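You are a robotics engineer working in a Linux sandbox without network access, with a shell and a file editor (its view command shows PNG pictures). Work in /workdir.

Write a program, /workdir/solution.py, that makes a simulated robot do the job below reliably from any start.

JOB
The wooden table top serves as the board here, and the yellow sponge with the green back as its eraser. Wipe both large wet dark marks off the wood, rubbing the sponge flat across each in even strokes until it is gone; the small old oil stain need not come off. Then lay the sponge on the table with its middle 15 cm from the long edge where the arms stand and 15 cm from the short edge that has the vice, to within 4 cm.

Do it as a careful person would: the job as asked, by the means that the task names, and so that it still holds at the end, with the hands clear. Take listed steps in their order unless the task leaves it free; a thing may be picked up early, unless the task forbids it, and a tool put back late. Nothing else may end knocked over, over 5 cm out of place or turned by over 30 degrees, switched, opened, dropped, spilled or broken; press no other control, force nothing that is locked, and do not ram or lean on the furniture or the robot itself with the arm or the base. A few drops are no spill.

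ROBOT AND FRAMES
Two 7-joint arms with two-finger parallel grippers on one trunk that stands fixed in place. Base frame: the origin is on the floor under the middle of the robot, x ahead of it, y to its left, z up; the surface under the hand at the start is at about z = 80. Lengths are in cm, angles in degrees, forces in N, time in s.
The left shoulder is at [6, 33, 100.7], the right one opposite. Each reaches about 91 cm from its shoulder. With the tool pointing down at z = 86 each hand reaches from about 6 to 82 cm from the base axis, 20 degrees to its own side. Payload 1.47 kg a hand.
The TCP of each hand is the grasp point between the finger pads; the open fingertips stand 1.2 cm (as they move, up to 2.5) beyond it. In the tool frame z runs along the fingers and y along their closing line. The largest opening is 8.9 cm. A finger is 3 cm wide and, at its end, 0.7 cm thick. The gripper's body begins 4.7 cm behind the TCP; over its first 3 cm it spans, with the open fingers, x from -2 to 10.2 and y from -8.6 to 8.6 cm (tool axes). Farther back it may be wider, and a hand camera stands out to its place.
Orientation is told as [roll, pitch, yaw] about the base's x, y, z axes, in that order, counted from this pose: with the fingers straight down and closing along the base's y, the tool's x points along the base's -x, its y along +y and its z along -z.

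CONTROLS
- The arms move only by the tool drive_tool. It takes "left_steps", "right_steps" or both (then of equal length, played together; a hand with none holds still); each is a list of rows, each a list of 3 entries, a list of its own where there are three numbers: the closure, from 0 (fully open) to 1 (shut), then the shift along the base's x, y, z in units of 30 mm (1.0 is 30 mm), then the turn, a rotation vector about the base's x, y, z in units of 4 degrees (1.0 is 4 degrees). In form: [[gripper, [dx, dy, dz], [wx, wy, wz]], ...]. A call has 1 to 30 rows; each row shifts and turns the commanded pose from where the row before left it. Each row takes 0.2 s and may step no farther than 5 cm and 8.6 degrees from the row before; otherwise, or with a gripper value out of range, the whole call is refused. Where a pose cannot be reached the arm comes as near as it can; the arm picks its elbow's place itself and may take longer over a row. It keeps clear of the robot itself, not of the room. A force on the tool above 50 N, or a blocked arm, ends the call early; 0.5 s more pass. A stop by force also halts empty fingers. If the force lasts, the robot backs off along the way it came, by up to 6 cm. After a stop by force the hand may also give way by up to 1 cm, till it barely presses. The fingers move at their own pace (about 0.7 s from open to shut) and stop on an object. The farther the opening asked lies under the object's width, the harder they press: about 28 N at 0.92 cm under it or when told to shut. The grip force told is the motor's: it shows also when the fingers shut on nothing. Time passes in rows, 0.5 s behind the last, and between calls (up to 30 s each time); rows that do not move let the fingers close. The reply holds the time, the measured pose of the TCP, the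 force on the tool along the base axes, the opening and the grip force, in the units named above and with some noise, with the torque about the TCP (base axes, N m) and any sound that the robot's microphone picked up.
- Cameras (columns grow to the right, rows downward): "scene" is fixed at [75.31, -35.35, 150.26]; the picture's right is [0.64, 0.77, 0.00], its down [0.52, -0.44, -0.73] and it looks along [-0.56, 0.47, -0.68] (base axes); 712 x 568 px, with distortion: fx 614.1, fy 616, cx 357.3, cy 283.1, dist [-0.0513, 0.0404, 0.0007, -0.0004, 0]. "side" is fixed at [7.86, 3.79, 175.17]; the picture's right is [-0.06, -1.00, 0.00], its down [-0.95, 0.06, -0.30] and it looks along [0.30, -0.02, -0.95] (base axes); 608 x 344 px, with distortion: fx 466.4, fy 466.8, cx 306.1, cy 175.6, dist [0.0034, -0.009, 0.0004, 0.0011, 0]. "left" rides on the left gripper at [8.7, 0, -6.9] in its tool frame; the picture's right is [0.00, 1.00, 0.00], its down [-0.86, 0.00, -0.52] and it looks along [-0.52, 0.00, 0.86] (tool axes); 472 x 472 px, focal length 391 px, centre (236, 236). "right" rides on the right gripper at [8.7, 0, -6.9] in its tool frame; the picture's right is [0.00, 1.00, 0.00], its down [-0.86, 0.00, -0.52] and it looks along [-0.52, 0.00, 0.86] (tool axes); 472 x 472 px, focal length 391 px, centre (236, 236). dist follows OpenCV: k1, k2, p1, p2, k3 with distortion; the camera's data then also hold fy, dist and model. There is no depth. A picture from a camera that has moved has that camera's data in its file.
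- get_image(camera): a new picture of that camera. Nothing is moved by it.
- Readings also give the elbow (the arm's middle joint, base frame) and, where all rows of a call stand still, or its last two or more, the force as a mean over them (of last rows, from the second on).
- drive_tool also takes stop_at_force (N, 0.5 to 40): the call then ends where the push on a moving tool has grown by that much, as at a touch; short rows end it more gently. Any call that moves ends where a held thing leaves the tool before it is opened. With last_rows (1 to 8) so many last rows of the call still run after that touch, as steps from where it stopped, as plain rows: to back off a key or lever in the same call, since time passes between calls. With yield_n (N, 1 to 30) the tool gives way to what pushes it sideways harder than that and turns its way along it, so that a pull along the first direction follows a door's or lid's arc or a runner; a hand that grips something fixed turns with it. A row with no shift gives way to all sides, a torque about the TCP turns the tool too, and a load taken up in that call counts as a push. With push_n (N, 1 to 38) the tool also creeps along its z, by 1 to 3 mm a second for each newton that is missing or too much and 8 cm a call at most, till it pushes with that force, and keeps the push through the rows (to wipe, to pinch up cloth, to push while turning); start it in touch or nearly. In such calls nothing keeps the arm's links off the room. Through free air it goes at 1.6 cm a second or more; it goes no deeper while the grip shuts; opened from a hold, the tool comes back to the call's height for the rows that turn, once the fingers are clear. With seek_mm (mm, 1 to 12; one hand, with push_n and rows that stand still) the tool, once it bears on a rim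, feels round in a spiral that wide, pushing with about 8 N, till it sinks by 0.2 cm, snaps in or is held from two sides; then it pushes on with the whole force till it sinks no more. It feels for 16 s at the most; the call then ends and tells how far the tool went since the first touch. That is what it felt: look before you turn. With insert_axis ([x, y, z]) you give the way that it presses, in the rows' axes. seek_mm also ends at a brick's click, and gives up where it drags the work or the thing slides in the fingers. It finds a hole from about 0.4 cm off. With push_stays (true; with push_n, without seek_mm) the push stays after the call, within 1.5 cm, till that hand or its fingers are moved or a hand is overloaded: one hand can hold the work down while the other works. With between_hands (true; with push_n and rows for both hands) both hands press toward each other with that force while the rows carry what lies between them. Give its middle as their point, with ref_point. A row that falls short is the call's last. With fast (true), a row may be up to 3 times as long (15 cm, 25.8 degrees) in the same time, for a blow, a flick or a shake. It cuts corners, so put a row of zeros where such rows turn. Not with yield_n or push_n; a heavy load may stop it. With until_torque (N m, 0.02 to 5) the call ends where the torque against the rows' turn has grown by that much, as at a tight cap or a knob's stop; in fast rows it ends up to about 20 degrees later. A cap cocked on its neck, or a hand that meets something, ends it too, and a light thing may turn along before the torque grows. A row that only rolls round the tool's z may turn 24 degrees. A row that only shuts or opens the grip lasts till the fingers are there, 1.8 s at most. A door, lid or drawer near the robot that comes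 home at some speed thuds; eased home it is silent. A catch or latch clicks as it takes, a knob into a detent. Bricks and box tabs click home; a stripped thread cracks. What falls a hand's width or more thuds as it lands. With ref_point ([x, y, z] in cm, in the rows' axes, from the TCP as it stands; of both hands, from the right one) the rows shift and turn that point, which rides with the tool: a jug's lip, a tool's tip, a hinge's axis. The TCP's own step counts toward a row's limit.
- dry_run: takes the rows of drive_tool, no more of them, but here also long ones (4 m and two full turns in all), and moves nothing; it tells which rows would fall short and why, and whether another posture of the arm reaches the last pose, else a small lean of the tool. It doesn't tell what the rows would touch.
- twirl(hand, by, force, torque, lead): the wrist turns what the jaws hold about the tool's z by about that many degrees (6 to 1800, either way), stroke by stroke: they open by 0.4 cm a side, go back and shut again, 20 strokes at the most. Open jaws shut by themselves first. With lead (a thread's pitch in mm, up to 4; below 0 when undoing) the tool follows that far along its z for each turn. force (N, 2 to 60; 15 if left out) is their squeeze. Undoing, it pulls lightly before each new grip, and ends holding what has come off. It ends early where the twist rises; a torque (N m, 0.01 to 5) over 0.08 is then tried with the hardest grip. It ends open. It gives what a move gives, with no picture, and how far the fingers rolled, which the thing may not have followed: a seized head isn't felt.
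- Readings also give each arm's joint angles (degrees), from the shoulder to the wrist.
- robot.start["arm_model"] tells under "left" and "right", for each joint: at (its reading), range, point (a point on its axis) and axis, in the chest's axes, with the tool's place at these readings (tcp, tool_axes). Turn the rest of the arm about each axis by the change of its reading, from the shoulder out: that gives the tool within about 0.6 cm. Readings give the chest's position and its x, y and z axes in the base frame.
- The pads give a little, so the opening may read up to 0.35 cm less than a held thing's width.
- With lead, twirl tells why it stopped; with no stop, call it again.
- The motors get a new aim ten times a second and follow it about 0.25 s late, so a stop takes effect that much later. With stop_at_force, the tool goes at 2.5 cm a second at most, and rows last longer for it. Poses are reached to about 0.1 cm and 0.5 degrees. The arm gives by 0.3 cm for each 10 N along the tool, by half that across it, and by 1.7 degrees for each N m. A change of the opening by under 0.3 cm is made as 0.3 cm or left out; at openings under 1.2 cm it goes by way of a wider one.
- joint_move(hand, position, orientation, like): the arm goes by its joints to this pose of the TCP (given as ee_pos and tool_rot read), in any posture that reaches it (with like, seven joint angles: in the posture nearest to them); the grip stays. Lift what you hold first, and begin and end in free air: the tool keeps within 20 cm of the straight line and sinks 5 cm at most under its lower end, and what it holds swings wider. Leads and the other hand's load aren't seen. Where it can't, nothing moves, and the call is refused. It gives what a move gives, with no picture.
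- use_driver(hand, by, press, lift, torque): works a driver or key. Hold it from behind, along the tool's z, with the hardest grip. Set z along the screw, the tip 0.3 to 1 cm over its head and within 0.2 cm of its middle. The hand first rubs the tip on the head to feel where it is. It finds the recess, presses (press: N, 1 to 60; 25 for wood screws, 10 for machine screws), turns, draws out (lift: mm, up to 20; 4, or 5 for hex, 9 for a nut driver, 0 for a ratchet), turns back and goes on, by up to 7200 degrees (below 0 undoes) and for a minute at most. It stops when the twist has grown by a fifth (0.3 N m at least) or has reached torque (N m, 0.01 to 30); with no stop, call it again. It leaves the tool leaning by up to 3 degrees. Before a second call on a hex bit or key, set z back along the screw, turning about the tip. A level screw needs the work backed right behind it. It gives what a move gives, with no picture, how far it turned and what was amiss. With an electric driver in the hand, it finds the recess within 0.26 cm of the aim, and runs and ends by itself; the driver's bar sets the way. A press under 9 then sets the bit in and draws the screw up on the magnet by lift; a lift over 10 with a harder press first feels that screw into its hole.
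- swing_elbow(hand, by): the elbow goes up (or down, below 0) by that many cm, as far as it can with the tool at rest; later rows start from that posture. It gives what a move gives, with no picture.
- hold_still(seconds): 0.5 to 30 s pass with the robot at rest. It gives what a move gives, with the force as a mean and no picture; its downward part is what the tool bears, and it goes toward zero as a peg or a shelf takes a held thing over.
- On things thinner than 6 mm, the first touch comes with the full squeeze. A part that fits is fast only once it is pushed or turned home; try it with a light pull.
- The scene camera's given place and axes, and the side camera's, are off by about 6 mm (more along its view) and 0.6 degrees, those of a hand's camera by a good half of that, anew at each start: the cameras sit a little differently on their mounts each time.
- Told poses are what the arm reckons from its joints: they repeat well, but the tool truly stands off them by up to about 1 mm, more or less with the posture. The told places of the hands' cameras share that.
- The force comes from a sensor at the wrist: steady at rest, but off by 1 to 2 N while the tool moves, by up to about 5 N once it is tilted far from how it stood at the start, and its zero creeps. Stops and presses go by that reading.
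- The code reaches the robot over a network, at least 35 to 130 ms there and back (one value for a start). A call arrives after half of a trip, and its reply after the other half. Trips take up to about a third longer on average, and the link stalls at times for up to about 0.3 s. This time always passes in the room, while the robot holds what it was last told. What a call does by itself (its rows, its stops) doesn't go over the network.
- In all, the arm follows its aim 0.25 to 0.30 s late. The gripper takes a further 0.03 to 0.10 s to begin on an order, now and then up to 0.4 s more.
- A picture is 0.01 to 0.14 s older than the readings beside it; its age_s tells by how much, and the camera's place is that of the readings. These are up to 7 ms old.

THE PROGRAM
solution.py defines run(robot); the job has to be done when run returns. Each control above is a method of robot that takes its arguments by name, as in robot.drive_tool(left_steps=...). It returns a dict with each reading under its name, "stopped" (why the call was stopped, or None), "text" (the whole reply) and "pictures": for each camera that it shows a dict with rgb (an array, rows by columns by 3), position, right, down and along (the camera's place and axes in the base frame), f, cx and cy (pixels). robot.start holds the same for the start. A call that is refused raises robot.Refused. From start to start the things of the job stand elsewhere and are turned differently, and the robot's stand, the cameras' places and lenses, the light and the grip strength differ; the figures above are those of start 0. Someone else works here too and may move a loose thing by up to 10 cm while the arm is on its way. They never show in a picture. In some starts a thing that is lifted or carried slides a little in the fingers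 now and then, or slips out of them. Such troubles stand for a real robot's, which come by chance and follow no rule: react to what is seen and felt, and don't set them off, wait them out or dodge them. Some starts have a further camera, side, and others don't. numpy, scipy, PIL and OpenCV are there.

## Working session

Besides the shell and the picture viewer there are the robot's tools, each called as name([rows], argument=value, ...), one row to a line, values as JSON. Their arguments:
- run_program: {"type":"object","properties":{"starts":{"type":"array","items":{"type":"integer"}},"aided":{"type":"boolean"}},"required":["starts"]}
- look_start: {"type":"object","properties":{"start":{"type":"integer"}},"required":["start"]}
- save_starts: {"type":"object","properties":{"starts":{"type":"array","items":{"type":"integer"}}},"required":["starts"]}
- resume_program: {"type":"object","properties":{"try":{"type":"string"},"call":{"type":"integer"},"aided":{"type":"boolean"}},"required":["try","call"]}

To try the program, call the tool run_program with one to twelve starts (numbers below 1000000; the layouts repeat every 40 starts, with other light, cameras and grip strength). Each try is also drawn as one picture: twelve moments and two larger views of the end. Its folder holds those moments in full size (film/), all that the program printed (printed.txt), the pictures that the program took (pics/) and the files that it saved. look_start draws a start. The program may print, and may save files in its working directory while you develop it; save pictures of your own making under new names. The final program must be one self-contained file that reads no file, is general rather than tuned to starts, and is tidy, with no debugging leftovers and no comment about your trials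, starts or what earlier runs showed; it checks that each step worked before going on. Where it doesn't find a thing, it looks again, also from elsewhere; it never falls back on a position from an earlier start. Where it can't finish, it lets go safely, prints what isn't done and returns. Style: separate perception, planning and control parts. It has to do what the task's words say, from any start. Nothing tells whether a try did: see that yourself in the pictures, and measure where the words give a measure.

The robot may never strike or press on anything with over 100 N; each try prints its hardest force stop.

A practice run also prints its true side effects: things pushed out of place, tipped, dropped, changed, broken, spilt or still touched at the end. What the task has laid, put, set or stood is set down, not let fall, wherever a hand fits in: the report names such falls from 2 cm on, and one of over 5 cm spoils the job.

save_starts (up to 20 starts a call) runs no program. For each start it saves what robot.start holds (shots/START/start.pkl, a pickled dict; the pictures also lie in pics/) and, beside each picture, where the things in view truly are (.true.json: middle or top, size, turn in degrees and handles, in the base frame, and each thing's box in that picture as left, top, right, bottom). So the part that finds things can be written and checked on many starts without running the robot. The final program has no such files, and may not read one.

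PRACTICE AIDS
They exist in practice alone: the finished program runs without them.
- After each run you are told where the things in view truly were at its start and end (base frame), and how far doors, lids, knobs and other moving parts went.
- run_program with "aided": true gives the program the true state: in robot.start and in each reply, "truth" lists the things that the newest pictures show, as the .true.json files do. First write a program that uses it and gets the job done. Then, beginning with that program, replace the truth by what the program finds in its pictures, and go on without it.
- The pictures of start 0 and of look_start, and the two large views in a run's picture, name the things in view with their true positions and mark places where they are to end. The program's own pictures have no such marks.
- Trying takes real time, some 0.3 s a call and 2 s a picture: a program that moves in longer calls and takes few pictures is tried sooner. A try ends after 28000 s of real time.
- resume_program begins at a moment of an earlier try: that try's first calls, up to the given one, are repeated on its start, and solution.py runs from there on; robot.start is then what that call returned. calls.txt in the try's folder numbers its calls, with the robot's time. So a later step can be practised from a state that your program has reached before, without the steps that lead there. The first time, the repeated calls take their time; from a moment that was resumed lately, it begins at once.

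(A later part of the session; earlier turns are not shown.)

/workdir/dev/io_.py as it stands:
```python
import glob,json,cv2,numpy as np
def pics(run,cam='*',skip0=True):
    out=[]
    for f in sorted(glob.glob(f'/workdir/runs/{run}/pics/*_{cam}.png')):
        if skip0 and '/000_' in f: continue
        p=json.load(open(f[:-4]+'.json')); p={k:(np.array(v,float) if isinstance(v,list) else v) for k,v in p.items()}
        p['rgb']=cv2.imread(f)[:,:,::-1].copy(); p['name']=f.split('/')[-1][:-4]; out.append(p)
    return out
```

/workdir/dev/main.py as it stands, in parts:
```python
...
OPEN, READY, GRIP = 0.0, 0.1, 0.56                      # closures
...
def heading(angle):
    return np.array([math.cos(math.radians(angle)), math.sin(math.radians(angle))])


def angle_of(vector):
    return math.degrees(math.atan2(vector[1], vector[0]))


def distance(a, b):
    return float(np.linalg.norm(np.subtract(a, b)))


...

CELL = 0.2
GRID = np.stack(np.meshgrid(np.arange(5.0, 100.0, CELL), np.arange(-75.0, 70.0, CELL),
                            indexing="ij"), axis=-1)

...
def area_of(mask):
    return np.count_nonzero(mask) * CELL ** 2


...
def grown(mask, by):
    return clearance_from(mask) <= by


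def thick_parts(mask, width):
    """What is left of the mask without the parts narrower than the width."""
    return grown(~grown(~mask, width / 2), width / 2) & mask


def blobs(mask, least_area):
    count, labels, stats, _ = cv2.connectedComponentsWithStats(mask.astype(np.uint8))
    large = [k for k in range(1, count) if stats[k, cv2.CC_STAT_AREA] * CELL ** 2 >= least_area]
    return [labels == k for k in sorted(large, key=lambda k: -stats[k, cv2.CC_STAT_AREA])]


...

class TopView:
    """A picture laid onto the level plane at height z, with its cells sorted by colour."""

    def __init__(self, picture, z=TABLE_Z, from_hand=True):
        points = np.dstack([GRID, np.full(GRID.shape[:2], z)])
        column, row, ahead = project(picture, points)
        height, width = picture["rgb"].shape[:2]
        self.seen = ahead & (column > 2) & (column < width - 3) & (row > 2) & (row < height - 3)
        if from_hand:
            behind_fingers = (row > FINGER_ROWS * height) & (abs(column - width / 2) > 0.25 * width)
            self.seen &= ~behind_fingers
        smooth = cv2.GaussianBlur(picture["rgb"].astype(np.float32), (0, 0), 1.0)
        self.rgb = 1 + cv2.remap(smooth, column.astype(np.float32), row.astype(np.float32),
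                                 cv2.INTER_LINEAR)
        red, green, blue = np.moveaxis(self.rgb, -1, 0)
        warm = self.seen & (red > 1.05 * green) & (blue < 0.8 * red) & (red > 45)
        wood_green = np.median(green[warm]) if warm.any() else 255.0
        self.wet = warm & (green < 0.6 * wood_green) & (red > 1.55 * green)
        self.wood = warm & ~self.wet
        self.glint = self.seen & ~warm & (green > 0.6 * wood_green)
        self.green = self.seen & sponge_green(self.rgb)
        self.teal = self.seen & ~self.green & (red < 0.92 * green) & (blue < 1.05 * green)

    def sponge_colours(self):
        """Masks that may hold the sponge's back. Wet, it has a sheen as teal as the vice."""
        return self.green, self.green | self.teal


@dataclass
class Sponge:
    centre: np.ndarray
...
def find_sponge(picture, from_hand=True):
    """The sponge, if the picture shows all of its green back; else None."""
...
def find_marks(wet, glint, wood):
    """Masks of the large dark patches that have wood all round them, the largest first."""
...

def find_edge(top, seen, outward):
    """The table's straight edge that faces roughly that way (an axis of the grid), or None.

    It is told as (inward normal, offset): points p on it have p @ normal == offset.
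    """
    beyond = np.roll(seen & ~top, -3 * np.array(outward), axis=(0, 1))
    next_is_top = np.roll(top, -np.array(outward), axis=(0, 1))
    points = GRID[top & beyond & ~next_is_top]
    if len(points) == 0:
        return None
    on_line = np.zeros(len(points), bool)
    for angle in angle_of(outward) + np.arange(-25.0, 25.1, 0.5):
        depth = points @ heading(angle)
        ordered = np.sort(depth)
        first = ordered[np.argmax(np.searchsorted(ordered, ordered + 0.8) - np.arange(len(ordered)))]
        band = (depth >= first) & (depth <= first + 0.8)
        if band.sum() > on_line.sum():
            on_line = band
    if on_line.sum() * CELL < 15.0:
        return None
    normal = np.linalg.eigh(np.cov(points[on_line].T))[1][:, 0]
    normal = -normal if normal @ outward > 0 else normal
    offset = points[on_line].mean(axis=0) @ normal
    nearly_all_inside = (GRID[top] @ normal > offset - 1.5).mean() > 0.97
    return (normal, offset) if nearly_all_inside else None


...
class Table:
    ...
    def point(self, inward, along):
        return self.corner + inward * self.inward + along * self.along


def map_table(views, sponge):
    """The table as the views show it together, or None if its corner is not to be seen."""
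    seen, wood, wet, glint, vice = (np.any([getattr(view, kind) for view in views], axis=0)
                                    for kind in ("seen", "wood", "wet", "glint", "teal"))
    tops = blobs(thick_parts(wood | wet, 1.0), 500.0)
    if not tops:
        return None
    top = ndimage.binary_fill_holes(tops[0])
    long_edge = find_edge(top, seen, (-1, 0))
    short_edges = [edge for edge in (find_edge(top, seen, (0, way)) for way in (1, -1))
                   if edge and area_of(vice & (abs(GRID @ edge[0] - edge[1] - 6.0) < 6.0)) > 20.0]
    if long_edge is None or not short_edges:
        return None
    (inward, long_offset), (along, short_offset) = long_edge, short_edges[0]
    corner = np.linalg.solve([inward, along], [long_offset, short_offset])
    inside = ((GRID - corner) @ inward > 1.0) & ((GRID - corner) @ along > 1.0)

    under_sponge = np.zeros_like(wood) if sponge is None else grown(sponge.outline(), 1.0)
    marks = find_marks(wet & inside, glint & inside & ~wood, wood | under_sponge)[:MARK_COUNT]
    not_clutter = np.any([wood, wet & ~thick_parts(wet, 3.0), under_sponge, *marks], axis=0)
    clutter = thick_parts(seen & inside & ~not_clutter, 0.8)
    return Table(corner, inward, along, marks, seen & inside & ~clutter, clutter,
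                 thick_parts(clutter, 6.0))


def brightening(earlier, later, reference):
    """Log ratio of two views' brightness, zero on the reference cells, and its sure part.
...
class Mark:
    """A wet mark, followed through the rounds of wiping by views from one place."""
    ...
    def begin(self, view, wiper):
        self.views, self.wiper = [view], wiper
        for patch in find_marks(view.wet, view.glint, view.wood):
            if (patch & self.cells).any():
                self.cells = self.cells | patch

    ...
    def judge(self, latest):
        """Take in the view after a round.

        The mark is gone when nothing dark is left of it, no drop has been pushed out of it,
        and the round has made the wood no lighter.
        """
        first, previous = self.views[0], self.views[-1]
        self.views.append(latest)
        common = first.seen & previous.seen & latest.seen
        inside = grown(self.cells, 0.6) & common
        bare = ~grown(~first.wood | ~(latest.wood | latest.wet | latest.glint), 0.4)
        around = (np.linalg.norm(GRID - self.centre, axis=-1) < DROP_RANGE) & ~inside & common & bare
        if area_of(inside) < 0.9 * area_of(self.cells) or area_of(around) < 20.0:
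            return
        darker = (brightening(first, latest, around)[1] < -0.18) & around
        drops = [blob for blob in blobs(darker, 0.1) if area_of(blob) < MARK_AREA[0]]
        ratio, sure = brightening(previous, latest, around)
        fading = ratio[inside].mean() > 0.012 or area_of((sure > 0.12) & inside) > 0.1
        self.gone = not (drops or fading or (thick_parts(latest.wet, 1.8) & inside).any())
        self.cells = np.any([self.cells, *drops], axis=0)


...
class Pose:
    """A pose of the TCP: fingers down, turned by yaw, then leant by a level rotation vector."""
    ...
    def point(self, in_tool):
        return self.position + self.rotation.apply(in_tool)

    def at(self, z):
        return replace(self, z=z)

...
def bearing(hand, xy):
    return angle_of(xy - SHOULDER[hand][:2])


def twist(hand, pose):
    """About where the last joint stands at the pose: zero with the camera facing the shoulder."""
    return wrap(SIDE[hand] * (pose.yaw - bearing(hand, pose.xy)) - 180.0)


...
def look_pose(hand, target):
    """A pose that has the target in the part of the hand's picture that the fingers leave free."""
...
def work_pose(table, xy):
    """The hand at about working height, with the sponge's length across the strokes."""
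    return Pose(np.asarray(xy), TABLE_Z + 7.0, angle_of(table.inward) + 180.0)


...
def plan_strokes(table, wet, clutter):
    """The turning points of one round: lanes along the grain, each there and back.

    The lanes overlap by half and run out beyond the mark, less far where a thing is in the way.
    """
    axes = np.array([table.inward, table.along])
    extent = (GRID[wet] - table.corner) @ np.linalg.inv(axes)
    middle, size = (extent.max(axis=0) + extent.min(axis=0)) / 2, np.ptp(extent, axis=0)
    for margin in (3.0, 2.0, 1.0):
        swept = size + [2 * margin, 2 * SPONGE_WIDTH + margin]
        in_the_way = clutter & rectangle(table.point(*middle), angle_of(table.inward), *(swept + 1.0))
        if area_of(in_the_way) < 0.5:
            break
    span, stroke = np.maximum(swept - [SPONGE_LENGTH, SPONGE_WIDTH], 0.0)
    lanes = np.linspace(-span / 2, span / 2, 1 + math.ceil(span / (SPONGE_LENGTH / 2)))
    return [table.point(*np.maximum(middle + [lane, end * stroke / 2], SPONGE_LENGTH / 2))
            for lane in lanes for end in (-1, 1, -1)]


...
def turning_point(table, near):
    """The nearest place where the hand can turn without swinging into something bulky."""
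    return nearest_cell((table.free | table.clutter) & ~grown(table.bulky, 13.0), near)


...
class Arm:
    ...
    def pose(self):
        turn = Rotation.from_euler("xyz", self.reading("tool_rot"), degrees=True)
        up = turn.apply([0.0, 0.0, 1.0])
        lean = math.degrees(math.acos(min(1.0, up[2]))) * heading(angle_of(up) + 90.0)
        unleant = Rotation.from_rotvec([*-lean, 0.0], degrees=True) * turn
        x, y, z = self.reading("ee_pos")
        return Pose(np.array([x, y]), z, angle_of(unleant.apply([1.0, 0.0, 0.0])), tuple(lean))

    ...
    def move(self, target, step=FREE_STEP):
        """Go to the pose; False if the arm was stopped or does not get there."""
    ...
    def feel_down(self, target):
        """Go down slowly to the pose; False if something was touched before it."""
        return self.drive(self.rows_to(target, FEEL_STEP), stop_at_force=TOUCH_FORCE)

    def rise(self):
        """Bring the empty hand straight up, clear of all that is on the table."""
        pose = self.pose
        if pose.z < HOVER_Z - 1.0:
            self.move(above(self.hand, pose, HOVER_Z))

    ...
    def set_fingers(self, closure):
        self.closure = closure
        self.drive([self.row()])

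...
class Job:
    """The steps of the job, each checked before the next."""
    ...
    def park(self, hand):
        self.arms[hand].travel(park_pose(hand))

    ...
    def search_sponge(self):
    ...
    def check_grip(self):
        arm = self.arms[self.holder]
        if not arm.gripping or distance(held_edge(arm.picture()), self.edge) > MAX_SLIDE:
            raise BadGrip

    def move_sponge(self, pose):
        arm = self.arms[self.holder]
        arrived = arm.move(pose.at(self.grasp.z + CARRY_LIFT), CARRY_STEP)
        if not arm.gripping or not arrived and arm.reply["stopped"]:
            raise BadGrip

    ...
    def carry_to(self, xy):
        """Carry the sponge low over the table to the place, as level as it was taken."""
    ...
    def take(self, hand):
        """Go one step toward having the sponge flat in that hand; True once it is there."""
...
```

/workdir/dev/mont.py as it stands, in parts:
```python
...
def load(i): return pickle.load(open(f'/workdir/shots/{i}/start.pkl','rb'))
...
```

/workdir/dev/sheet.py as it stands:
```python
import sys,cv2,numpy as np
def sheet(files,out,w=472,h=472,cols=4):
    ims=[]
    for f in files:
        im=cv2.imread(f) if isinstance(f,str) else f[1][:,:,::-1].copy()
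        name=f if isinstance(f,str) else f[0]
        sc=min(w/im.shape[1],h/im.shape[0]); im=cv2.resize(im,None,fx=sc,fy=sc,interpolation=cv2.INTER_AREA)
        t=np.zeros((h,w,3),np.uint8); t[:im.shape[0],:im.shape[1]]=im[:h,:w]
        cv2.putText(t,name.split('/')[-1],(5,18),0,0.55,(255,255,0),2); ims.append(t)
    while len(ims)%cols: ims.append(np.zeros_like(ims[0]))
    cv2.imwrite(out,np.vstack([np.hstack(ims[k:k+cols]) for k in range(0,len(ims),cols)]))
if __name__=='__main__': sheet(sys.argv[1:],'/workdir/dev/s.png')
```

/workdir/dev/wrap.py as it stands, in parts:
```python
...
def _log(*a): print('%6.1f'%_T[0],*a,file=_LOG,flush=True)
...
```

View /workdir/dev/s.png

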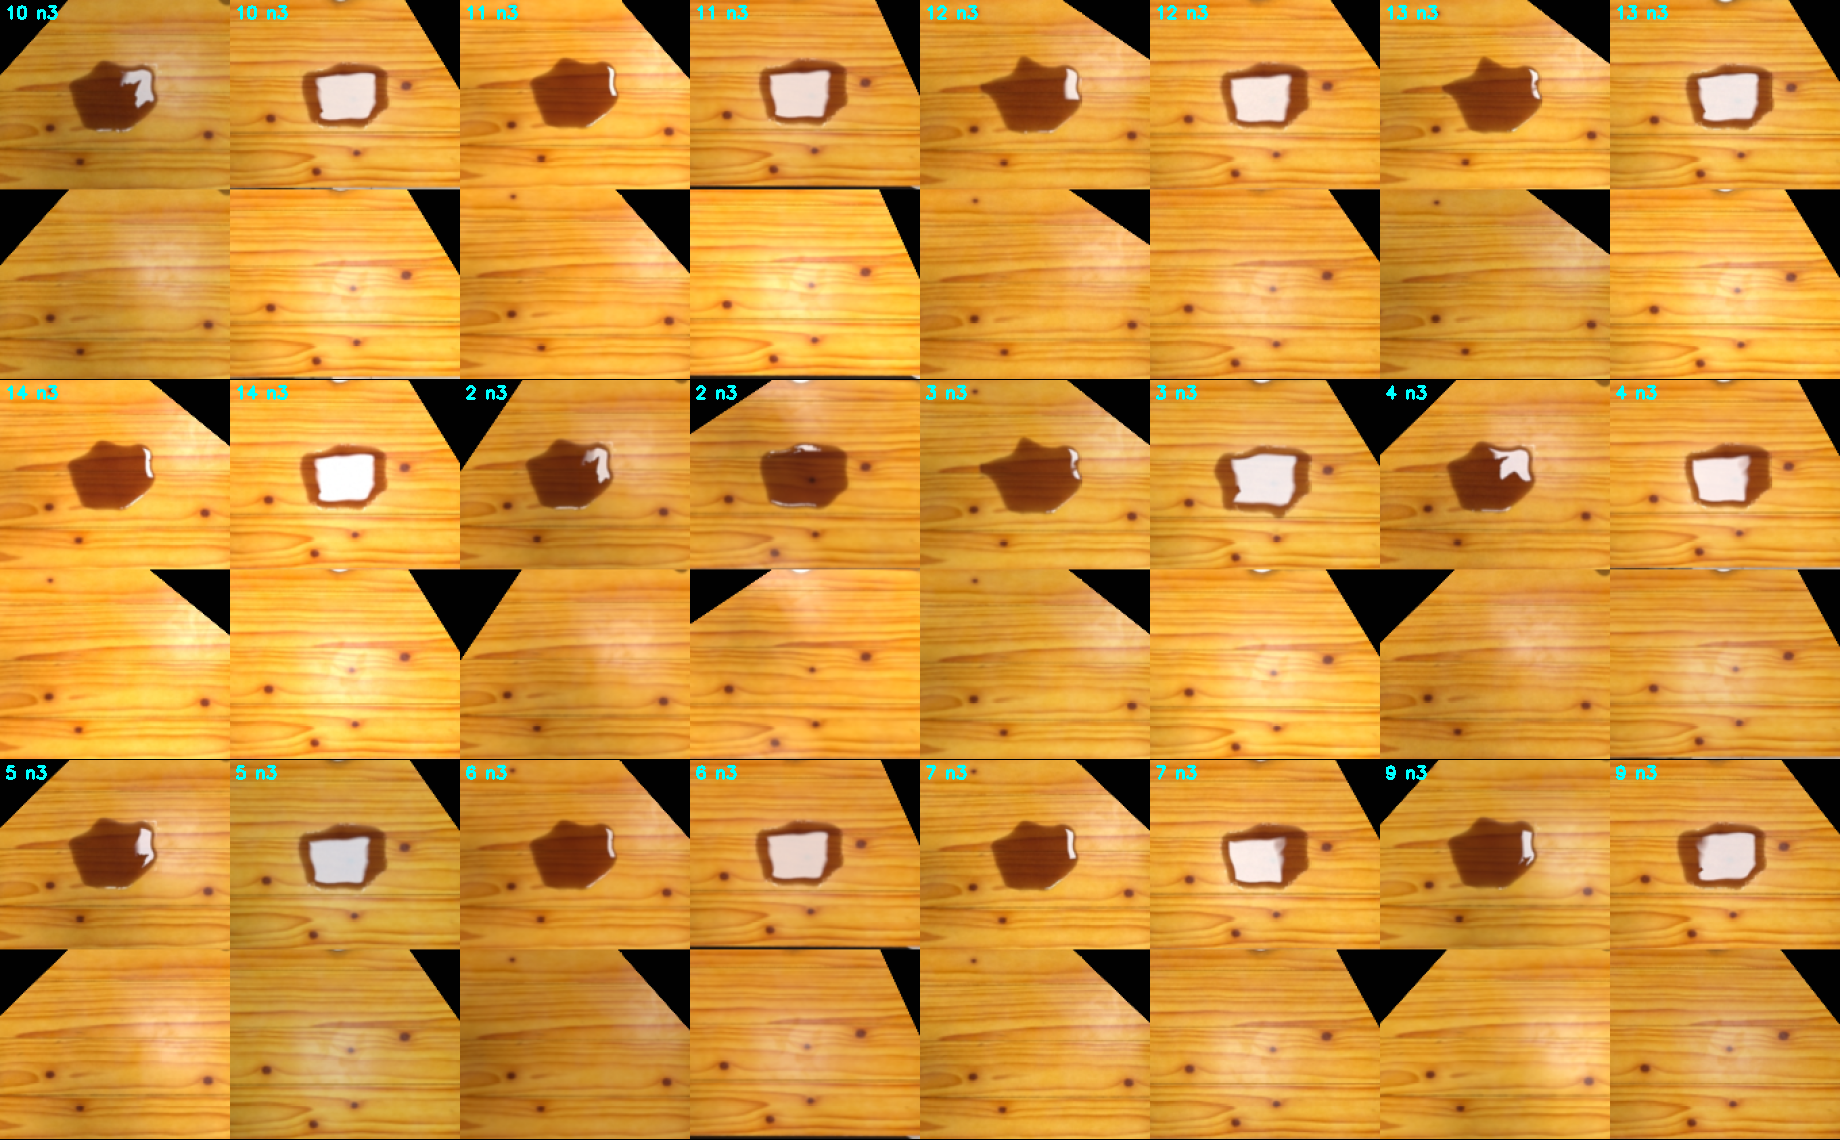

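```bash
cd /workdir/dev && cat > jud.py <<'EOF'
import sys,glob,numpy as np,cv2,main as M
from io_ import pics
for d in sorted(glob.glob('/workdir/runs/'+sys.argv[1]+'_*')):
    run=d.split('/')[-1]
    P=[p for p in pics(run) if 'dist' not in p]
    sp=None
    for p in P[:5]: sp=M.find_sponge(p) or sp
    tb=M.map_table([M.TopView(p) for p in P[:5]],sp)
    s=run[9:]
    for m in sorted(tb.marks,key=lambda m:-M.GRID[m].mean(0)[1]):
        c=M.GRID[m].mean(0)
        L=[M.TopView(p) for p in P[5:] if p['position'][2]>115 and min(M.distance(M.look_pose(h,c).point(M.CAMERA_IN_TOOL),p['position']) for h in M.HANDS)<1.5]
        k=M.Mark(c,m);k.begin(L[0],'left');ins=M.grown(k.cells,.6)
        ar=(np.linalg.norm(M.GRID-c,axis=-1)<16)&~ins&L[-1].wood&L[-2].wood
        r,su=M.brightening(L[-2],L[-1],ar)
        br=[(v.rgb[...,2]/v.rgb[...,0])[ins].max() for v in (L[0],L[-1])]
        g=[]
        for v in L[1:]: k.judge(v); g.append(int(k.gone))
        s+=' | sure %.2f %.2f B/R %.2f->%.2f glint %.1f wet %.1f found %d %s'%(su[ins].min(),su[ins].max(),*br,M.area_of(L[-1].glint&ins),M.area_of(L[-1].wet&ins),len(M.find_marks(L[0].wet,L[0].glint,L[0].wood)),g)
    print(s)
EOF
python jud.py 006
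```

```text
10 | sure -0.05 0.02 B/R 0.98->0.59 glint 0.0 wet 0.0 found 1 [0, 1] | sure -0.06 0.01 B/R 0.95->0.68 glint 0.0 wet 0.0 found 0 [0, 1]
11 | sure -0.02 0.03 B/R 0.94->0.37 glint 0.0 wet 0.0 found 1 [0, 1] | sure -0.07 0.01 B/R 0.92->0.67 glint 0.4 wet 0.0 found 0 [0, 1]
12 | sure -0.03 0.03 B/R 0.91->0.49 glint 0.0 wet 0.0 found 1 [0, 1] | sure -0.05 0.02 B/R 0.94->0.65 glint 0.0 wet 0.0 found 0 [0, 1]
13 | sure -0.03 0.03 B/R 0.93->0.42 glint 0.0 wet 0.0 found 1 [0, 1] | sure -0.09 0.02 B/R 0.99->0.71 glint 0.0 wet 0.0 found 0 [0, 1]
14 | sure -0.02 0.04 B/R 1.00->0.51 glint 0.0 wet 0.0 found 1 [0, 1] | sure -0.06 0.05 B/R 1.01->0.67 glint 3.4 wet 0.0 found 0 [0, 1]
2 | sure -0.07 0.04 B/R 0.91->0.52 glint 0.0 wet 0.0 found 1 [0, 1] | sure -0.05 0.02 B/R 0.90->0.36 glint 0.0 wet 0.4 found 1 [0, 1]
3 | sure -0.02 0.05 B/R 0.95->0.44 glint 0.0 wet 0.0 found 1 [0, 1] | sure -0.05 0.02 B/R 1.00->0.72 glint 0.0 wet 0.0 found 1 [0, 1]
4 | sure -0.07 0.04 B/R 0.96->0.58 glint 0.0 wet 0.0 found 2 [0, 1] | sure -0.06 0.03 B/R 0.97->0.66 glint 0.0 wet 0.0 found 0 [0, 1]
5 | sure -0.06 0.04 B/R 0.96->0.57 glint 0.0 wet 0.0 found 1 [0, 1] | sure -0.04 0.03 B/R 1.07->0.76 glint 0.0 wet 0.0 found 1 [0, 1]
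6 | sure -0.02 0.04 B/R 0.87->0.35 glint 0.0 wet 0.0 found 1 [0, 1] | sure -0.05 0.02 B/R 0.91->0.65 glint 0.0 wet 0.0 found 0 [0, 1]
7 | sure -0.05 0.03 B/R 0.93->0.44 glint 0.0 wet 0.0 found 1 [0, 1] | sure -0.05 0.03 B/R 0.98->0.67 glint 0.0 wet 0.0 found 1 [0, 1]
9 | sure -0.05 0.02 B/R 0.97->0.51 glint 0.0 wet 0.0 found 1 [0, 1] | sure -0.07 0.03 B/R 0.98->0.70 glint 0.0 wet 0.0 found 0 [0, 1]
```

```bash
cd /workdir/dev && python - <<'EOF'
s=open('main.py').read()
def rep(a,b,n=1):
    global s
    assert s.count(a)==n,(s.count(a),a)
    s=s.replace(a,b)
rep('''class TopView:
''','''def with_glints(wet, glint):
    """The wet cells together with the lamps' reflections that they enclose."""
    holes = blobs(ndimage.binary_fill_holes(wet) & ~wet, 1.0)
    return np.any([wet, *(hole for hole in holes if glint[hole].mean() > 0.5)], axis=0)


class TopView:
''')
rep('''        self.wet = warm & (green < 0.6 * wood_green) & (red > 1.55 * green)
        self.wood = warm & ~self.wet
        self.glint = self.seen & ~warm & (green > 0.6 * wood_green)
''','''        self.glint = self.seen & ~warm & (green > 0.6 * wood_green)
        self.wet = with_glints(warm & (green < 0.6 * wood_green) & (red > 1.55 * green), self.glint)
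        self.wood = warm & ~self.wet
''')
rep('''        fading = ratio[inside].mean() > 0.012 or area_of((sure > 0.12) & inside) > 0.1
        self.gone = not (drops or fading or (thick_parts(latest.wet, 1.8) & inside).any())
''','''        changed = ratio[inside].mean() > 0.012 or area_of(((sure > 0.12) | (sure < -0.18)) & inside) > 0.1
        self.gone = not (drops or changed or (thick_parts(latest.wet, 1.8) & inside).any())
''')
rep("and the round has made the wood no lighter.","and the round has made no more difference to the wood.")
open('main.py','w').write(s)
EOF
python jud.py 006 | sed 's/sure[^g]*glint [0-9.]* //g'; python tp.py 006 | cut -c1-200; python - <<'EOF'
import pickle,json,glob
for n in range(20):
    T={}
    for f in glob.glob(f'/workdir/shots/{n}/pics/*.true.json'):
        for t in json.load(open(f))['things']: T[t['name']]=t
    print(n,T['sponge']['centre'][:2],T['vice jaw']['centre'][:2],end=' | ')
print(); print(json.dumps(T['sponge'])[:500]); print(json.dumps(T['vice jaw'])[:500])
EOF
```

```text
10 | wet 0.0 found 1 [0, 1] | wet 0.0 found 1 [0, 1]
11 | wet 0.0 found 1 [0, 1] | wet 0.0 found 1 [0, 1]
12 | wet 0.0 found 1 [0, 1] | wet 0.0 found 1 [0, 1]
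13 | wet 0.0 found 1 [0, 1] | wet 0.0 found 1 [0, 1]
14 | wet 0.0 found 1 [0, 1] | wet 0.0 found 1 [0, 1]
2 | wet 0.0 found 1 [0, 1] | wet 0.4 found 1 [0, 1]
3 | wet 0.0 found 1 [0, 1] | wet 0.0 found 1 [0, 1]
4 | wet 0.0 found 2 [0, 1] | wet 0.0 found 1 [0, 1]
5 | wet 0.0 found 1 [0, 1] | wet 0.0 found 1 [0, 1]
6 | wet 0.0 found 1 [0, 1] | wet 0.0 found 1 [0, 1]
7 | wet 0.0 found 1 [0, 1] | wet 0.0 found 1 [0, 1]
9 | wet 0.0 found 1 [0, 1] | wet 0.0 found 1 [0, 1]
10 ['0.5/0', 'sc:0.2', 'si:0.6'] t1.7 [ 0.6 -0. ] goal [ 0.6 -0.2] -0.6 -90.0 [107, 104] left
11 ['0.0/-1', 'sc:0.6', 'si:0.4'] t1.7 [0.2 0.2] goal [ 0.2 -0.1] -1.0 -89.9 [105, 108] right
12 ['0.3/-1', 'sc:0.3', 'si:0.2'] t1.5 [-0.1  0.3] goal [-0.   0.4] 0.4 -89.7 [120, 107] right
13 ['0.5/0', 'sc:1.2', 'si:0.5'] t1.6 [ 0.6 -0.2] goal [ 0.7 -0.3] -0.2 -89.6 [115, 109] right
14 ['0.4/-1', 'sc:0.5', 'si:0.3'] t1.2 [-1.1  0.2] goal [-1.1  0.5] 1.0 -90.1 [109, 108] right
2 ['0.6/-0', 'sc:0.7', 'si:0.7'] t1.2 [-0.5 -0.4] goal [-0.5 -0.3] 0.3 -90.0 [103, 103] left
3 ['0.4/0', '0.1/-0', 'sc:0.6', 'si:0.4'] t1.5 [-0.4  0. ] goal [-0.3  0.2] 0.6 -89.8 [119, 112] right
4 ['0.3/1', 'sc:1.1', 'si:0.6'] t1.6 [-0.1 -0.9] goal [ 0.6 -1. ] -0.5 -87.5 [106, 98] left
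5 ['0.2/-1', 'sc:1.1', 'si:1.5'] t1.3 [-0.4  0.2] goal [-0.4  0.3] 0.6 -89.9 [108, 109] left
6 ['0.5/0', '0.1/-0', 'sc:1.2', 'si:0.2'] t1.3 [ 0.4 -0.2] goal [ 0.9 -0.4] -0.6 -87.9 [109, 109] right
7 ['0.2/-0', 'sc:0.8', 'si:0.5'] t1.2 [ 0.5 -0.7] goal [ 1.  -0.8] -0.4 -87.9 [105, 105] right
9 ['0.5/-0', 'sc:0.8', 'si:0.2'] t1.3 [-0.2  0.7] goal [-0.3  0.9] 0.7 -90.2 [113, 108] left
0 [43.9, 23.8] [62.0, 42.0] | 1 [66.6, -16.7] [62.0, 32.0] | 2 [54.1, 16.6] [57.0, 42.0] | 3 [47.7, -6.4] [62.0, 37.0] | 4 [65.8, 7.3] [62.0, 32.0] | 5 [70.5, 17.6] [67.0, 37.0] | 6 [60.9, 8.6] [57.0, 32.0] | 7 [66.9, -15.7] [62.0, 32.0] | 8 [71.4, 9.9] [67.0, 32.0] | 9 [74.4, 20.0] [67.0, 42.0] | 10 [65.8, 8.5] [62.0, 37.0] | 11 [58.1, 5.1] [57.0, 32.0] | 12 [57.6, 0.8] [67.0, 37.0] | 13 [49.7, 15.2] [62.0, 37.0] | 14 [52.5, -11.7] [62.0, 37.0] | 15 [55.5, 14.6] [67.0, 37.0] | 16 [70.1, 4.7] [62.0, 32.0] | 17 [57.2, -2.2] [62.0, 37.0] | 18 [52.7, 13.2] [62.0, 37.0] | 19 [58.5, 10.6] [57.0, 37.0] | 
{"name": "sponge", "centre": [58.5, 10.6, 81.6], "corners": [[63.8, 11.7, 81.7], [59.4, 15.9, 80.3], [53.2, 9.4, 80.3], [57.6, 5.3, 80.3]], "top_z": 83.2, "box": [22, 224, 142, 326]}
{"name": "vice jaw", "centre": [57.0, 37.0, 87.0], "moves": "slides", "axis": [0.0, 1.0, 0.0], "now": -0.0, "shut_open": [0.0, 8.0], "box": [228, 241, 449, 408]}
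```

View /workdir/dev/s.png

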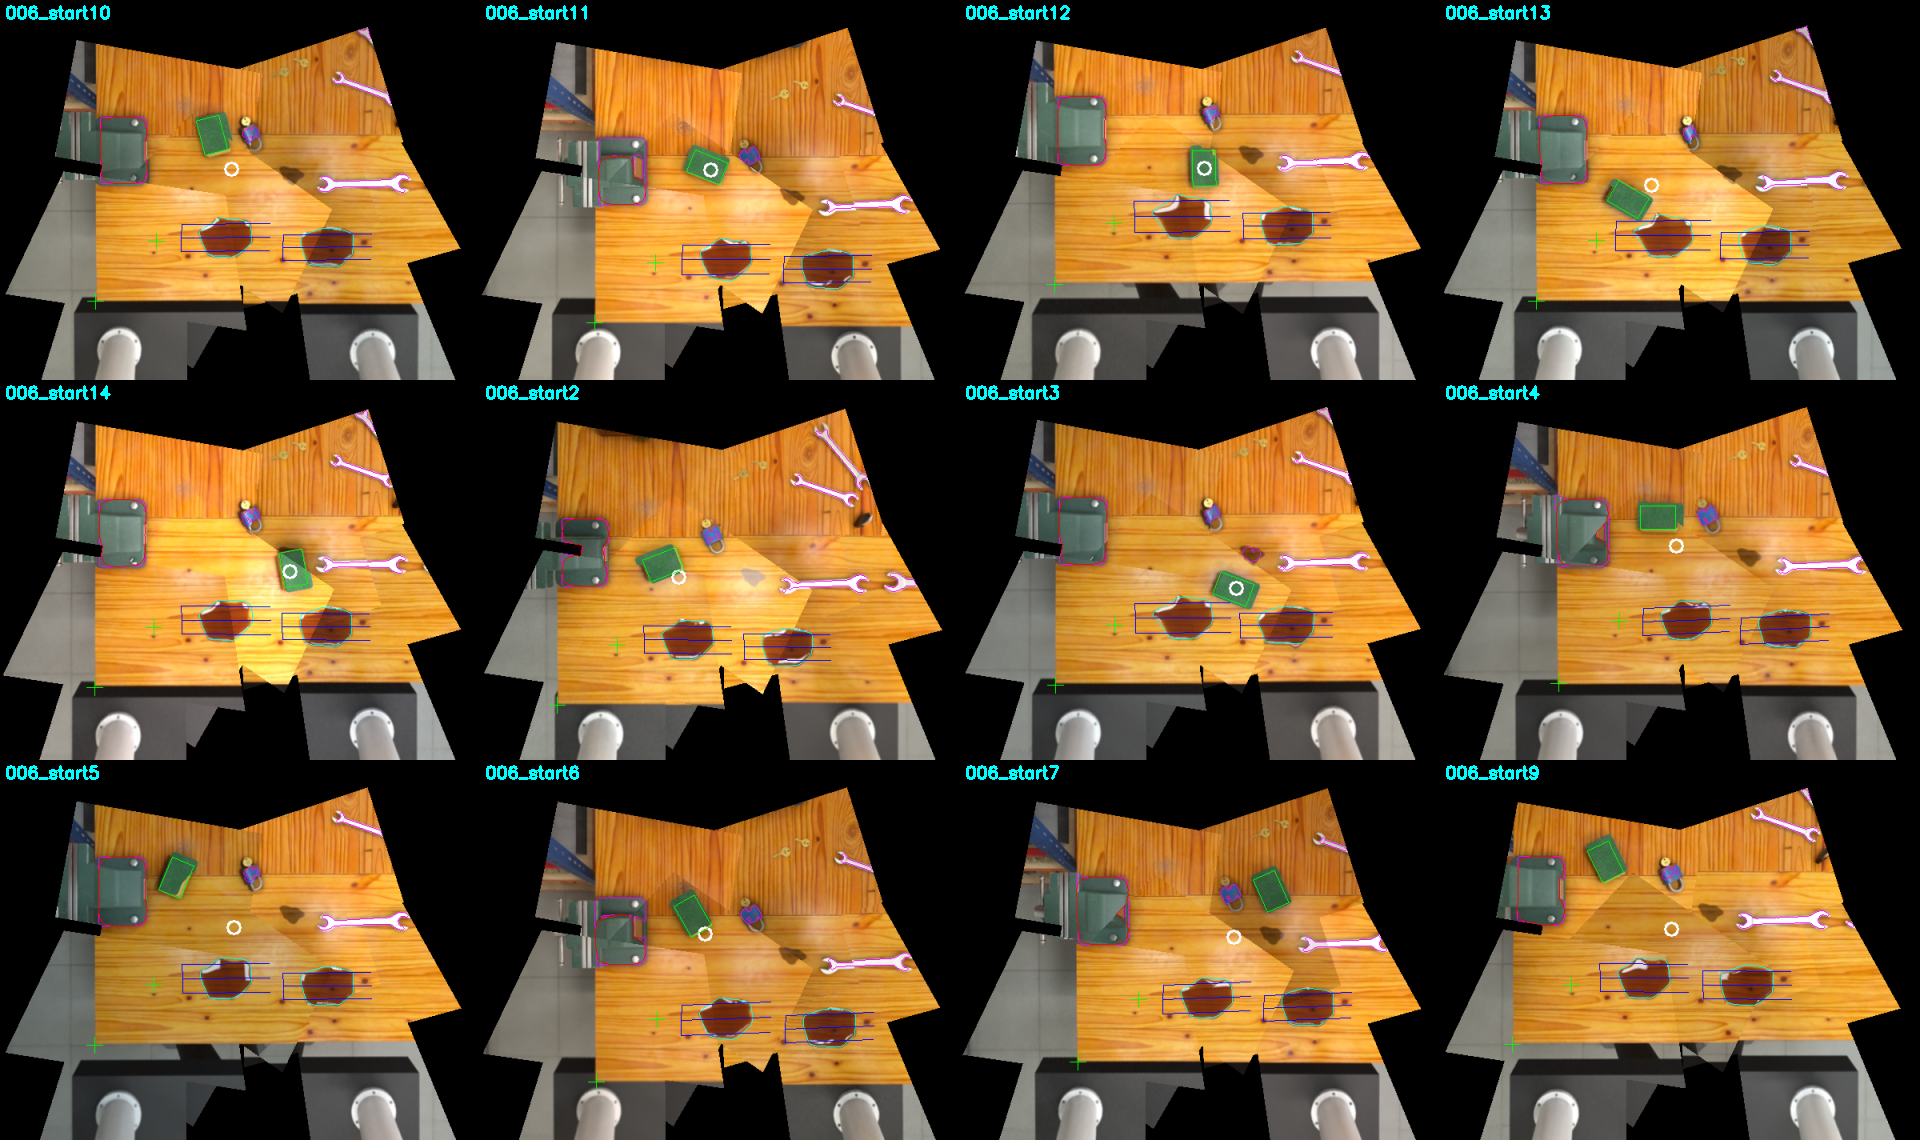

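```bash
cd /workdir/dev && python - <<'EOF'
import numpy as np, main as M
from io_ import pics
from scipy import ndimage
for run in ('006_start4','006_start6','006_start7','006_start11','006_start14'):
    P=[p for p in pics(run) if 'dist' not in p][:5]; V=[M.TopView(p) for p in P]
    seen,wood,wet=(np.any([getattr(v,k) for v in V],0) for k in ('seen','wood','wet'))
    top=ndimage.binary_fill_holes(M.blobs(M.thick_parts(wood|wet,1.0),500)[0])
    o=np.array((0,1))
    beyond=np.roll(seen&~top,-3*o,(0,1)); nx=np.roll(top,-o,(0,1)); pts=M.GRID[top&beyond&~nx]
    pts=pts[pts[:,1]>28]
    print(run,' '.join('%d:%.1f'%(x,np.median(pts[(pts[:,0]>=x)&(pts[:,0]<x+4),1])) for x in range(16,90,4) if ((pts[:,0]>=x)&(pts[:,0]<x+4)).any()))
EOF
```

```text
006_start4 20:32.4 24:32.6 28:32.6 32:32.6 36:32.6 40:32.8 44:32.8 48:32.8 52:32.8 68:32.0 72:32.7 76:35.0 80:34.8 84:34.8 88:34.6
006_start6 16:33.2 20:33.2 24:33.2 28:33.2 32:33.2 36:33.2 40:33.2 44:33.4 48:31.8 64:40.8 68:33.2 72:35.7 76:35.2 80:35.2 84:35.2 88:35.0
006_start7 24:32.8 28:32.8 32:32.8 36:32.8 40:32.8 44:32.8 48:33.0 52:33.0 68:31.9 72:32.8 76:34.9 80:34.6 84:34.6
006_start11 16:33.4 20:33.2 24:33.2 28:33.2 32:33.2 36:33.2 40:33.2 44:33.2 48:31.9 64:41.0 68:33.2 72:35.7 76:35.6 80:35.4 84:35.5 88:35.2
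006_start14 20:38.2 24:38.2 28:38.2 32:38.4 36:38.2 40:38.2 44:38.2 48:38.2 52:38.2 68:38.6 72:38.0 76:38.9 80:38.2 84:38.2 88:38.2
```

```bash
cd /workdir/dev && python - <<'EOF'
s=open('main.py').read()
a=s.index("def find_edge("); b=s.index("@dataclass\nclass Table")
s=s[:a]+'''def in_line(points, normal):
    """The largest group of the points that lie on one line square to the normal."""
    depth = points @ normal
    ordered = np.sort(depth)
    first = ordered[np.argmax(np.searchsorted(ordered, ordered + 0.8) - np.arange(len(ordered)))]
    return points[(depth >= first) & (depth <= first + 0.8)]


def find_edge(top, seen, outward, normal=None):
    """The table's straight edge that faces roughly that way (an axis of the grid), or None.

    It is told as (inward normal, offset): points p on it have p @ normal == offset.
    The normal is fitted unless it is given.
    """
    beyond = np.roll(seen & ~top, -3 * np.array(outward), axis=(0, 1))
    next_is_top = np.roll(top, -np.array(outward), axis=(0, 1))
    rim = GRID[top & beyond & ~next_is_top]
    if len(rim) * CELL < EDGE_SEEN:
        return None
    if normal is None:
        angles = angle_of(outward) + np.arange(-25.0, 25.1, 0.5)
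        line = max((in_line(rim, heading(angle)) for angle in angles), key=len)
        normal = np.linalg.eigh(np.cov(line.T, bias=True))[1][:, 0]
    normal = -normal if normal @ outward > 0 else normal
    line = in_line(rim, normal)
    offset = line.mean(axis=0) @ normal
    nearly_all_inside = (GRID[top] @ normal > offset - 1.5).mean() > 0.97
    return (normal, offset) if len(line) * CELL >= EDGE_SEEN and nearly_all_inside else None


'''+s[b:]
def rep(a,b,n=1):
    global s
    assert s.count(a)==n,(s.count(a),a)
    s=s.replace(a,b)
rep('''    short_edges = [edge for edge in (find_edge(top, seen, (0, way)) for way in (1, -1))
                   if edge and area_of(vice & (abs(GRID @ edge[0] - edge[1] - 6.0) < 6.0)) > 20.0]
    if long_edge is None or not short_edges:
        return None
''','''    if long_edge is None:
        return None
    square = heading(angle_of(long_edge[0]) + 90.0)
    short_edges = [edge for edge in (find_edge(top, seen, (0, way), square) for way in (1, -1))
                   if edge and area_of(vice & (abs(GRID @ edge[0] - edge[1] - 6.0) < 6.0)) > 20.0]
    if not short_edges:
        return None
''')
rep("CELL = 0.2\n","CELL = 0.2\nEDGE_SEEN = 15.0                # so much of a table edge has to show\n")
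rep("    corner = np.linalg.solve([inward, along], [long_offset, short_offset])\n","    corner = long_offset * inward + short_offset * along\n")
rep('''    axes = np.array([table.inward, table.along])
    extent = (GRID[wet] - table.corner) @ np.linalg.inv(axes)
''','''    extent = (GRID[wet] - table.corner) @ np.column_stack([table.inward, table.along])
''')
open('main.py','w').write(s)
EOF
(python tp.py 006; python tp.py 004) | sed 's/\[.*\] t[0-9.]* //' | tr '\n' ';'
cat > scen.py <<'EOF'

# ---- development scenarios (aided): provoke the troubles that are rare by themselves
def _true_sponge(reply):
    t=reply.get('truth'); t=t.get('things',t) if isinstance(t,dict) else t
    if isinstance(t,dict): t=[x for v in t.values() for x in (v if isinstance(v,list) else v.get('things',[]))]
    return [x for x in t if x['name']=='sponge'][0]['centre'][:2]
_S={0:(43.9,23.8),1:(66.6,-16.7),2:(54.1,16.6),3:(47.7,-6.4),4:(65.8,7.3),5:(70.5,17.6),6:(60.9,8.6),7:(66.9,-15.7),8:(71.4,9.9),9:(74.4,20.0),10:(65.8,8.5),11:(58.1,5.1),12:(57.6,.8),13:(49.7,15.2),14:(52.5,-11.7),15:(55.5,14.6),16:(70.1,4.7),17:(57.2,-2.2),18:(52.7,13.2),19:(58.5,10.6)}
def _once(owner,name,hook,nth=1):
    f=owner[name] if isinstance(owner,dict) else getattr(owner,name); n=[0]
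    def g(*a,**k):
        n[0]+=1
        if n[0]==nth:
            _log('SCENARIO hook',name); return hook(f,*a,**k)
        return f(*a,**k)
    owner.__setitem__(name,g) if isinstance(owner,dict) else setattr(owner,name,g)
def _drop(arm):
    c=arm.closure; z=arm.pose; arm.set_fingers(READY); arm.move(z.at(max(z.z,87.0))); arm.set_fingers(c)
def _nowipe():
    def w(self,mark):
        mark.wiper=self.holder; self.carry_to(mark.centre); self.check_grip(); mark.gone=True
    Job.wipe=w
def _put(where,drop=False,resurvey=False):
    def hook(f,job):
        f(job)
        if job.sponge is None: job.search_sponge()
        old=job.sponge
        xy,yaw,tilt=where(job)
        hand='left' if xy[1]>-5 else 'right'
        while not job.take(hand): pass
        arm=job.arms[hand]
        job.carry_to(turning_point(job.table,xy-8*heading(bearing(hand,xy))))
        yaw=min((yaw,yaw+180),key=lambda y:abs(twist(hand,Pose(xy,0,y))))
        lean=tuple(tilt*heading(bearing(hand,xy)-90))
        arm.move(replace(arm.pose,yaw=yaw),2); arm.move(Pose(xy,(86.6 if drop else 87.5),yaw,lean),1.5)
        if not drop: arm.feel_down(arm.pose.at(84.3))
        arm.set_fingers(READY); job.holder=None; arm.rise(); job.park(hand); job.sponge=old
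        _log('SCENARIO placed',xy,yaw); job.robot.get_image(camera='scene')
        if resurvey: job.sponge=None; f(job)
    _once(Job,'survey',hook)
def _scenario(n):
    if n==0:      # falls while carried, over the mark
        def h(f,job,xy):
            f(job,job.marks[0].centre if job.marks[0].centre[1]>job.marks[1].centre[1] else job.marks[1].centre); _drop(job.arms[job.holder]); f(job,xy)
        _once(Job,'carry_to',h,2)
    if n==3:      # lost in the middle of a stroke
        def h(f,arm,shift):
            f(arm,shift/2); _drop(arm); return f(arm,shift/2)
        _once(Arm,'stroke',h,2)
    if n==12:     # starts on the mark
        _put(lambda j:(max((m.centre for m in j.marks),key=lambda c:c[1])+[2,1],40,0),resurvey=True)
    if n in (0,3,12): return
    _nowipe()
    if n==9: _put(lambda j:(np.array([82.,17.]),-12,14))
    if n==8: _put(lambda j:(np.array([78.,3.]),70,10))
    if n==5: _put(lambda j:(j.table.point(38,15.5),0,0),drop=True)
    if n==6: _put(lambda j:(j.table.point(38,17),90,0),drop=True)
    if n==10: _put(lambda j:(j.table.point(41,32.3),0,0),drop=True)
    if n==13:     # moved after the look from above
        _once(globals(),'find_sponge',lambda f,p:(lambda s:Sponge(s.centre+[1.5,-1.5],s.yaw+20))(f(p)),6)
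        _once(globals(),'still_in_place',lambda f,p,s:f(p,s),99)
    if n==14:     # moved at the last moment, along its length
        def h(f,job,hand):
            job.sponge=Sponge(job.sponge.centre+3.2*heading(job.sponge.yaw),job.sponge.yaw); s=job.sponge
            G=globals(); a,b=G['find_sponge'],G['still_in_place']; G['find_sponge']=lambda p:s; G['still_in_place']=lambda p,q:True
            try: f(job,hand)
            finally: G['find_sponge'],G['still_in_place']=a,b
        _once(Job,'pick_up',h)
    if n==17:     # far from where it was seen, and later laid beside its place
        def h(f,job,hand):
            job.sponge=Sponge(job.sponge.centre+[-4,9],job.sponge.yaw+40); f(job,hand)
        _once(Job,'pick_up',h)
        def h2(f,job):
            p=job.arms[job.holder].pose; job.move_sponge(replace(p,xy=p.xy+[3,-3])); f(job)
        _once(Job,'let_go',h2)
    if n==19:     # falls unnoticed, far from where the hand then goes
        def h(f,job,xy):
            _drop(job.arms[job.holder]); job.arms[job.holder].move(work_pose(job.table,xy+[0,-25]).at(87),2); f(job,xy)
        _once(Job,'carry_to',h,2)
_run2=run
def run(robot):
    c=_true_sponge(robot.start); n=min(_S,key=lambda k:distance(_S[k],c)); _log('SCENARIO',n); _scenario(n); _run2(robot)
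EOF
cat main.py wrap.py scen.py > ../solution.py; python - <<'EOF'
import pickle
d=pickle.load(open('/workdir/shots/5/start.pkl','rb')); print(d.keys())
EOF
grep -l truth ../runs/*/solution.py; grep -n truth ../runs/003_start0/solution.py ../runs/002_start0/solution.py | head
```

```text
10 [0.6 0.3] goal [0.4 0.1] -0.6 -90.6 [107, 104] left;11 [0.2 0.5] goal [-0.   0.2] -1.0 -91.0 [105, 108] right;12 [-0.1  0.2] goal [-0.   0.3] 0.4 -89.6 [120, 107] right;13 [0.6 0. ] goal [ 0.6 -0. ] -0.2 -90.2 [115, 109] right;14 [-1.1 -0. ] goal [-0.8  0.2] 1.0 -89.0 [109, 108] right;2 [-0.5 -0.6] goal [-0.4 -0.5] 0.3 -89.7 [103, 103] left;3 [-0.4 -0.2] goal [-0.2 -0. ] 0.6 -89.4 [119, 112] right;4 [-0.1 -0.2] goal [-0.2 -0.3] -0.5 -90.5 [106, 98] left;5 [-0.4 -0.1] goal [-0.2  0.1] 0.6 -89.4 [108, 109] left;6 [0.4 0.4] goal [0.2 0.3] -0.6 -90.6 [109, 109] right;7 [ 0.5 -0.1] goal [ 0.4 -0.2] -0.4 -90.4 [105, 105] right;9 [-0.2  0.5] goal [-0.1  0.7] 0.7 -89.3 [113, 108] left;40 [-0.1  0.7] goal [-0.2  0.6] -0.3 -90.3 [128, 109] left;41 [-0.4  0.3] goal [-0.5  0.3] -0.2 -90.2 [107, 103] right;42 [-0.6  0.1] goal [-0.5  0.2] 0.3 -89.7 [105, 106] left;43 [-0.5 -0.2] goal [-0.4 -0.1] 0.3 -89.7 [119, 120] right;44 [-0.2  0.2] goal [-0.2  0.2] -0.0 -90.0 [105, 103] left;45 [-0.2  0.3] goal [-0.2  0.3] 0.1 -89.9 [107, 105] left;46 [-0.6  0.6] goal [-0.6  0.6] 0.0 -90.0 [106, 103] right;47 [0.5 0.3] goal [0.4 0.2] -0.5 -90.5 [105, 105] right;48 [-0.5 -0.2] goal [-0.4 -0.1] 0.4 -89.6 [107, 108] left;49 [0.  0.3] goal [0.  0.2] -0.0 -90.0 [126, 104] left;51 [-0.8  0.6] goal [-0.6  0.8] 0.6 -89.4 [109, 104] right;57 [-0.4 -0.1] goal [-0.2  0. ] 0.5 -89.5 [109, 108] right;dict_keys(['stopped', 'text', 't', 'left_ee_pos', 'left_tool_rot', 'left_force', 'left_torque', 'left_width', 'left_grasp_force',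 'left_joint angles', 'left_elbow', 'right_ee_pos', 'right_tool_rot', 'right_force', 'right_torque', 'right_width', 'right_grasp_force', 'right_joint angles', 'right_elbow', 'chest position', 'chest axes', 'pictures', 'arm_model'])
../runs/002_start0/solution.py
../runs/002_start0/solution.py:47:    sp=[t for t in robot.start['truth'] if t['name']=='sponge'][0] if isinstance(robot.start['truth'],list) else None
../runs/002_start0/solution.py:48:    print(robot.start['truth'])
```

```bash
cd /workdir && head -c 400 runs/002_start0/printed.txt; python -c "import ast;ast.parse(open('solution.py').read())"
```

```text
[{'name': 'sponge', 'centre': [43.9, 23.8, 81.6], 'corners': [[49.3, 23.6, 80.3], [46.1, 28.7, 81.7], [38.5, 24.0, 82.9], [41.7, 18.9, 81.7]], 'top_z': 83.2}, {'name': 'vice jaw', 'centre': [62.0, 42.0, 87.0], 'moves': 'slides', 'axis': [0.0, 1.0, 0.0], 'now': -0.0, 'shut_open': [0.0, 8.0]}, {'name': 'vice screw bar', 'centre': [62.0, 49.5, 84.6], 'handles': [[62.0, 49.7, 84.6]], 'moves': 'turns',
```

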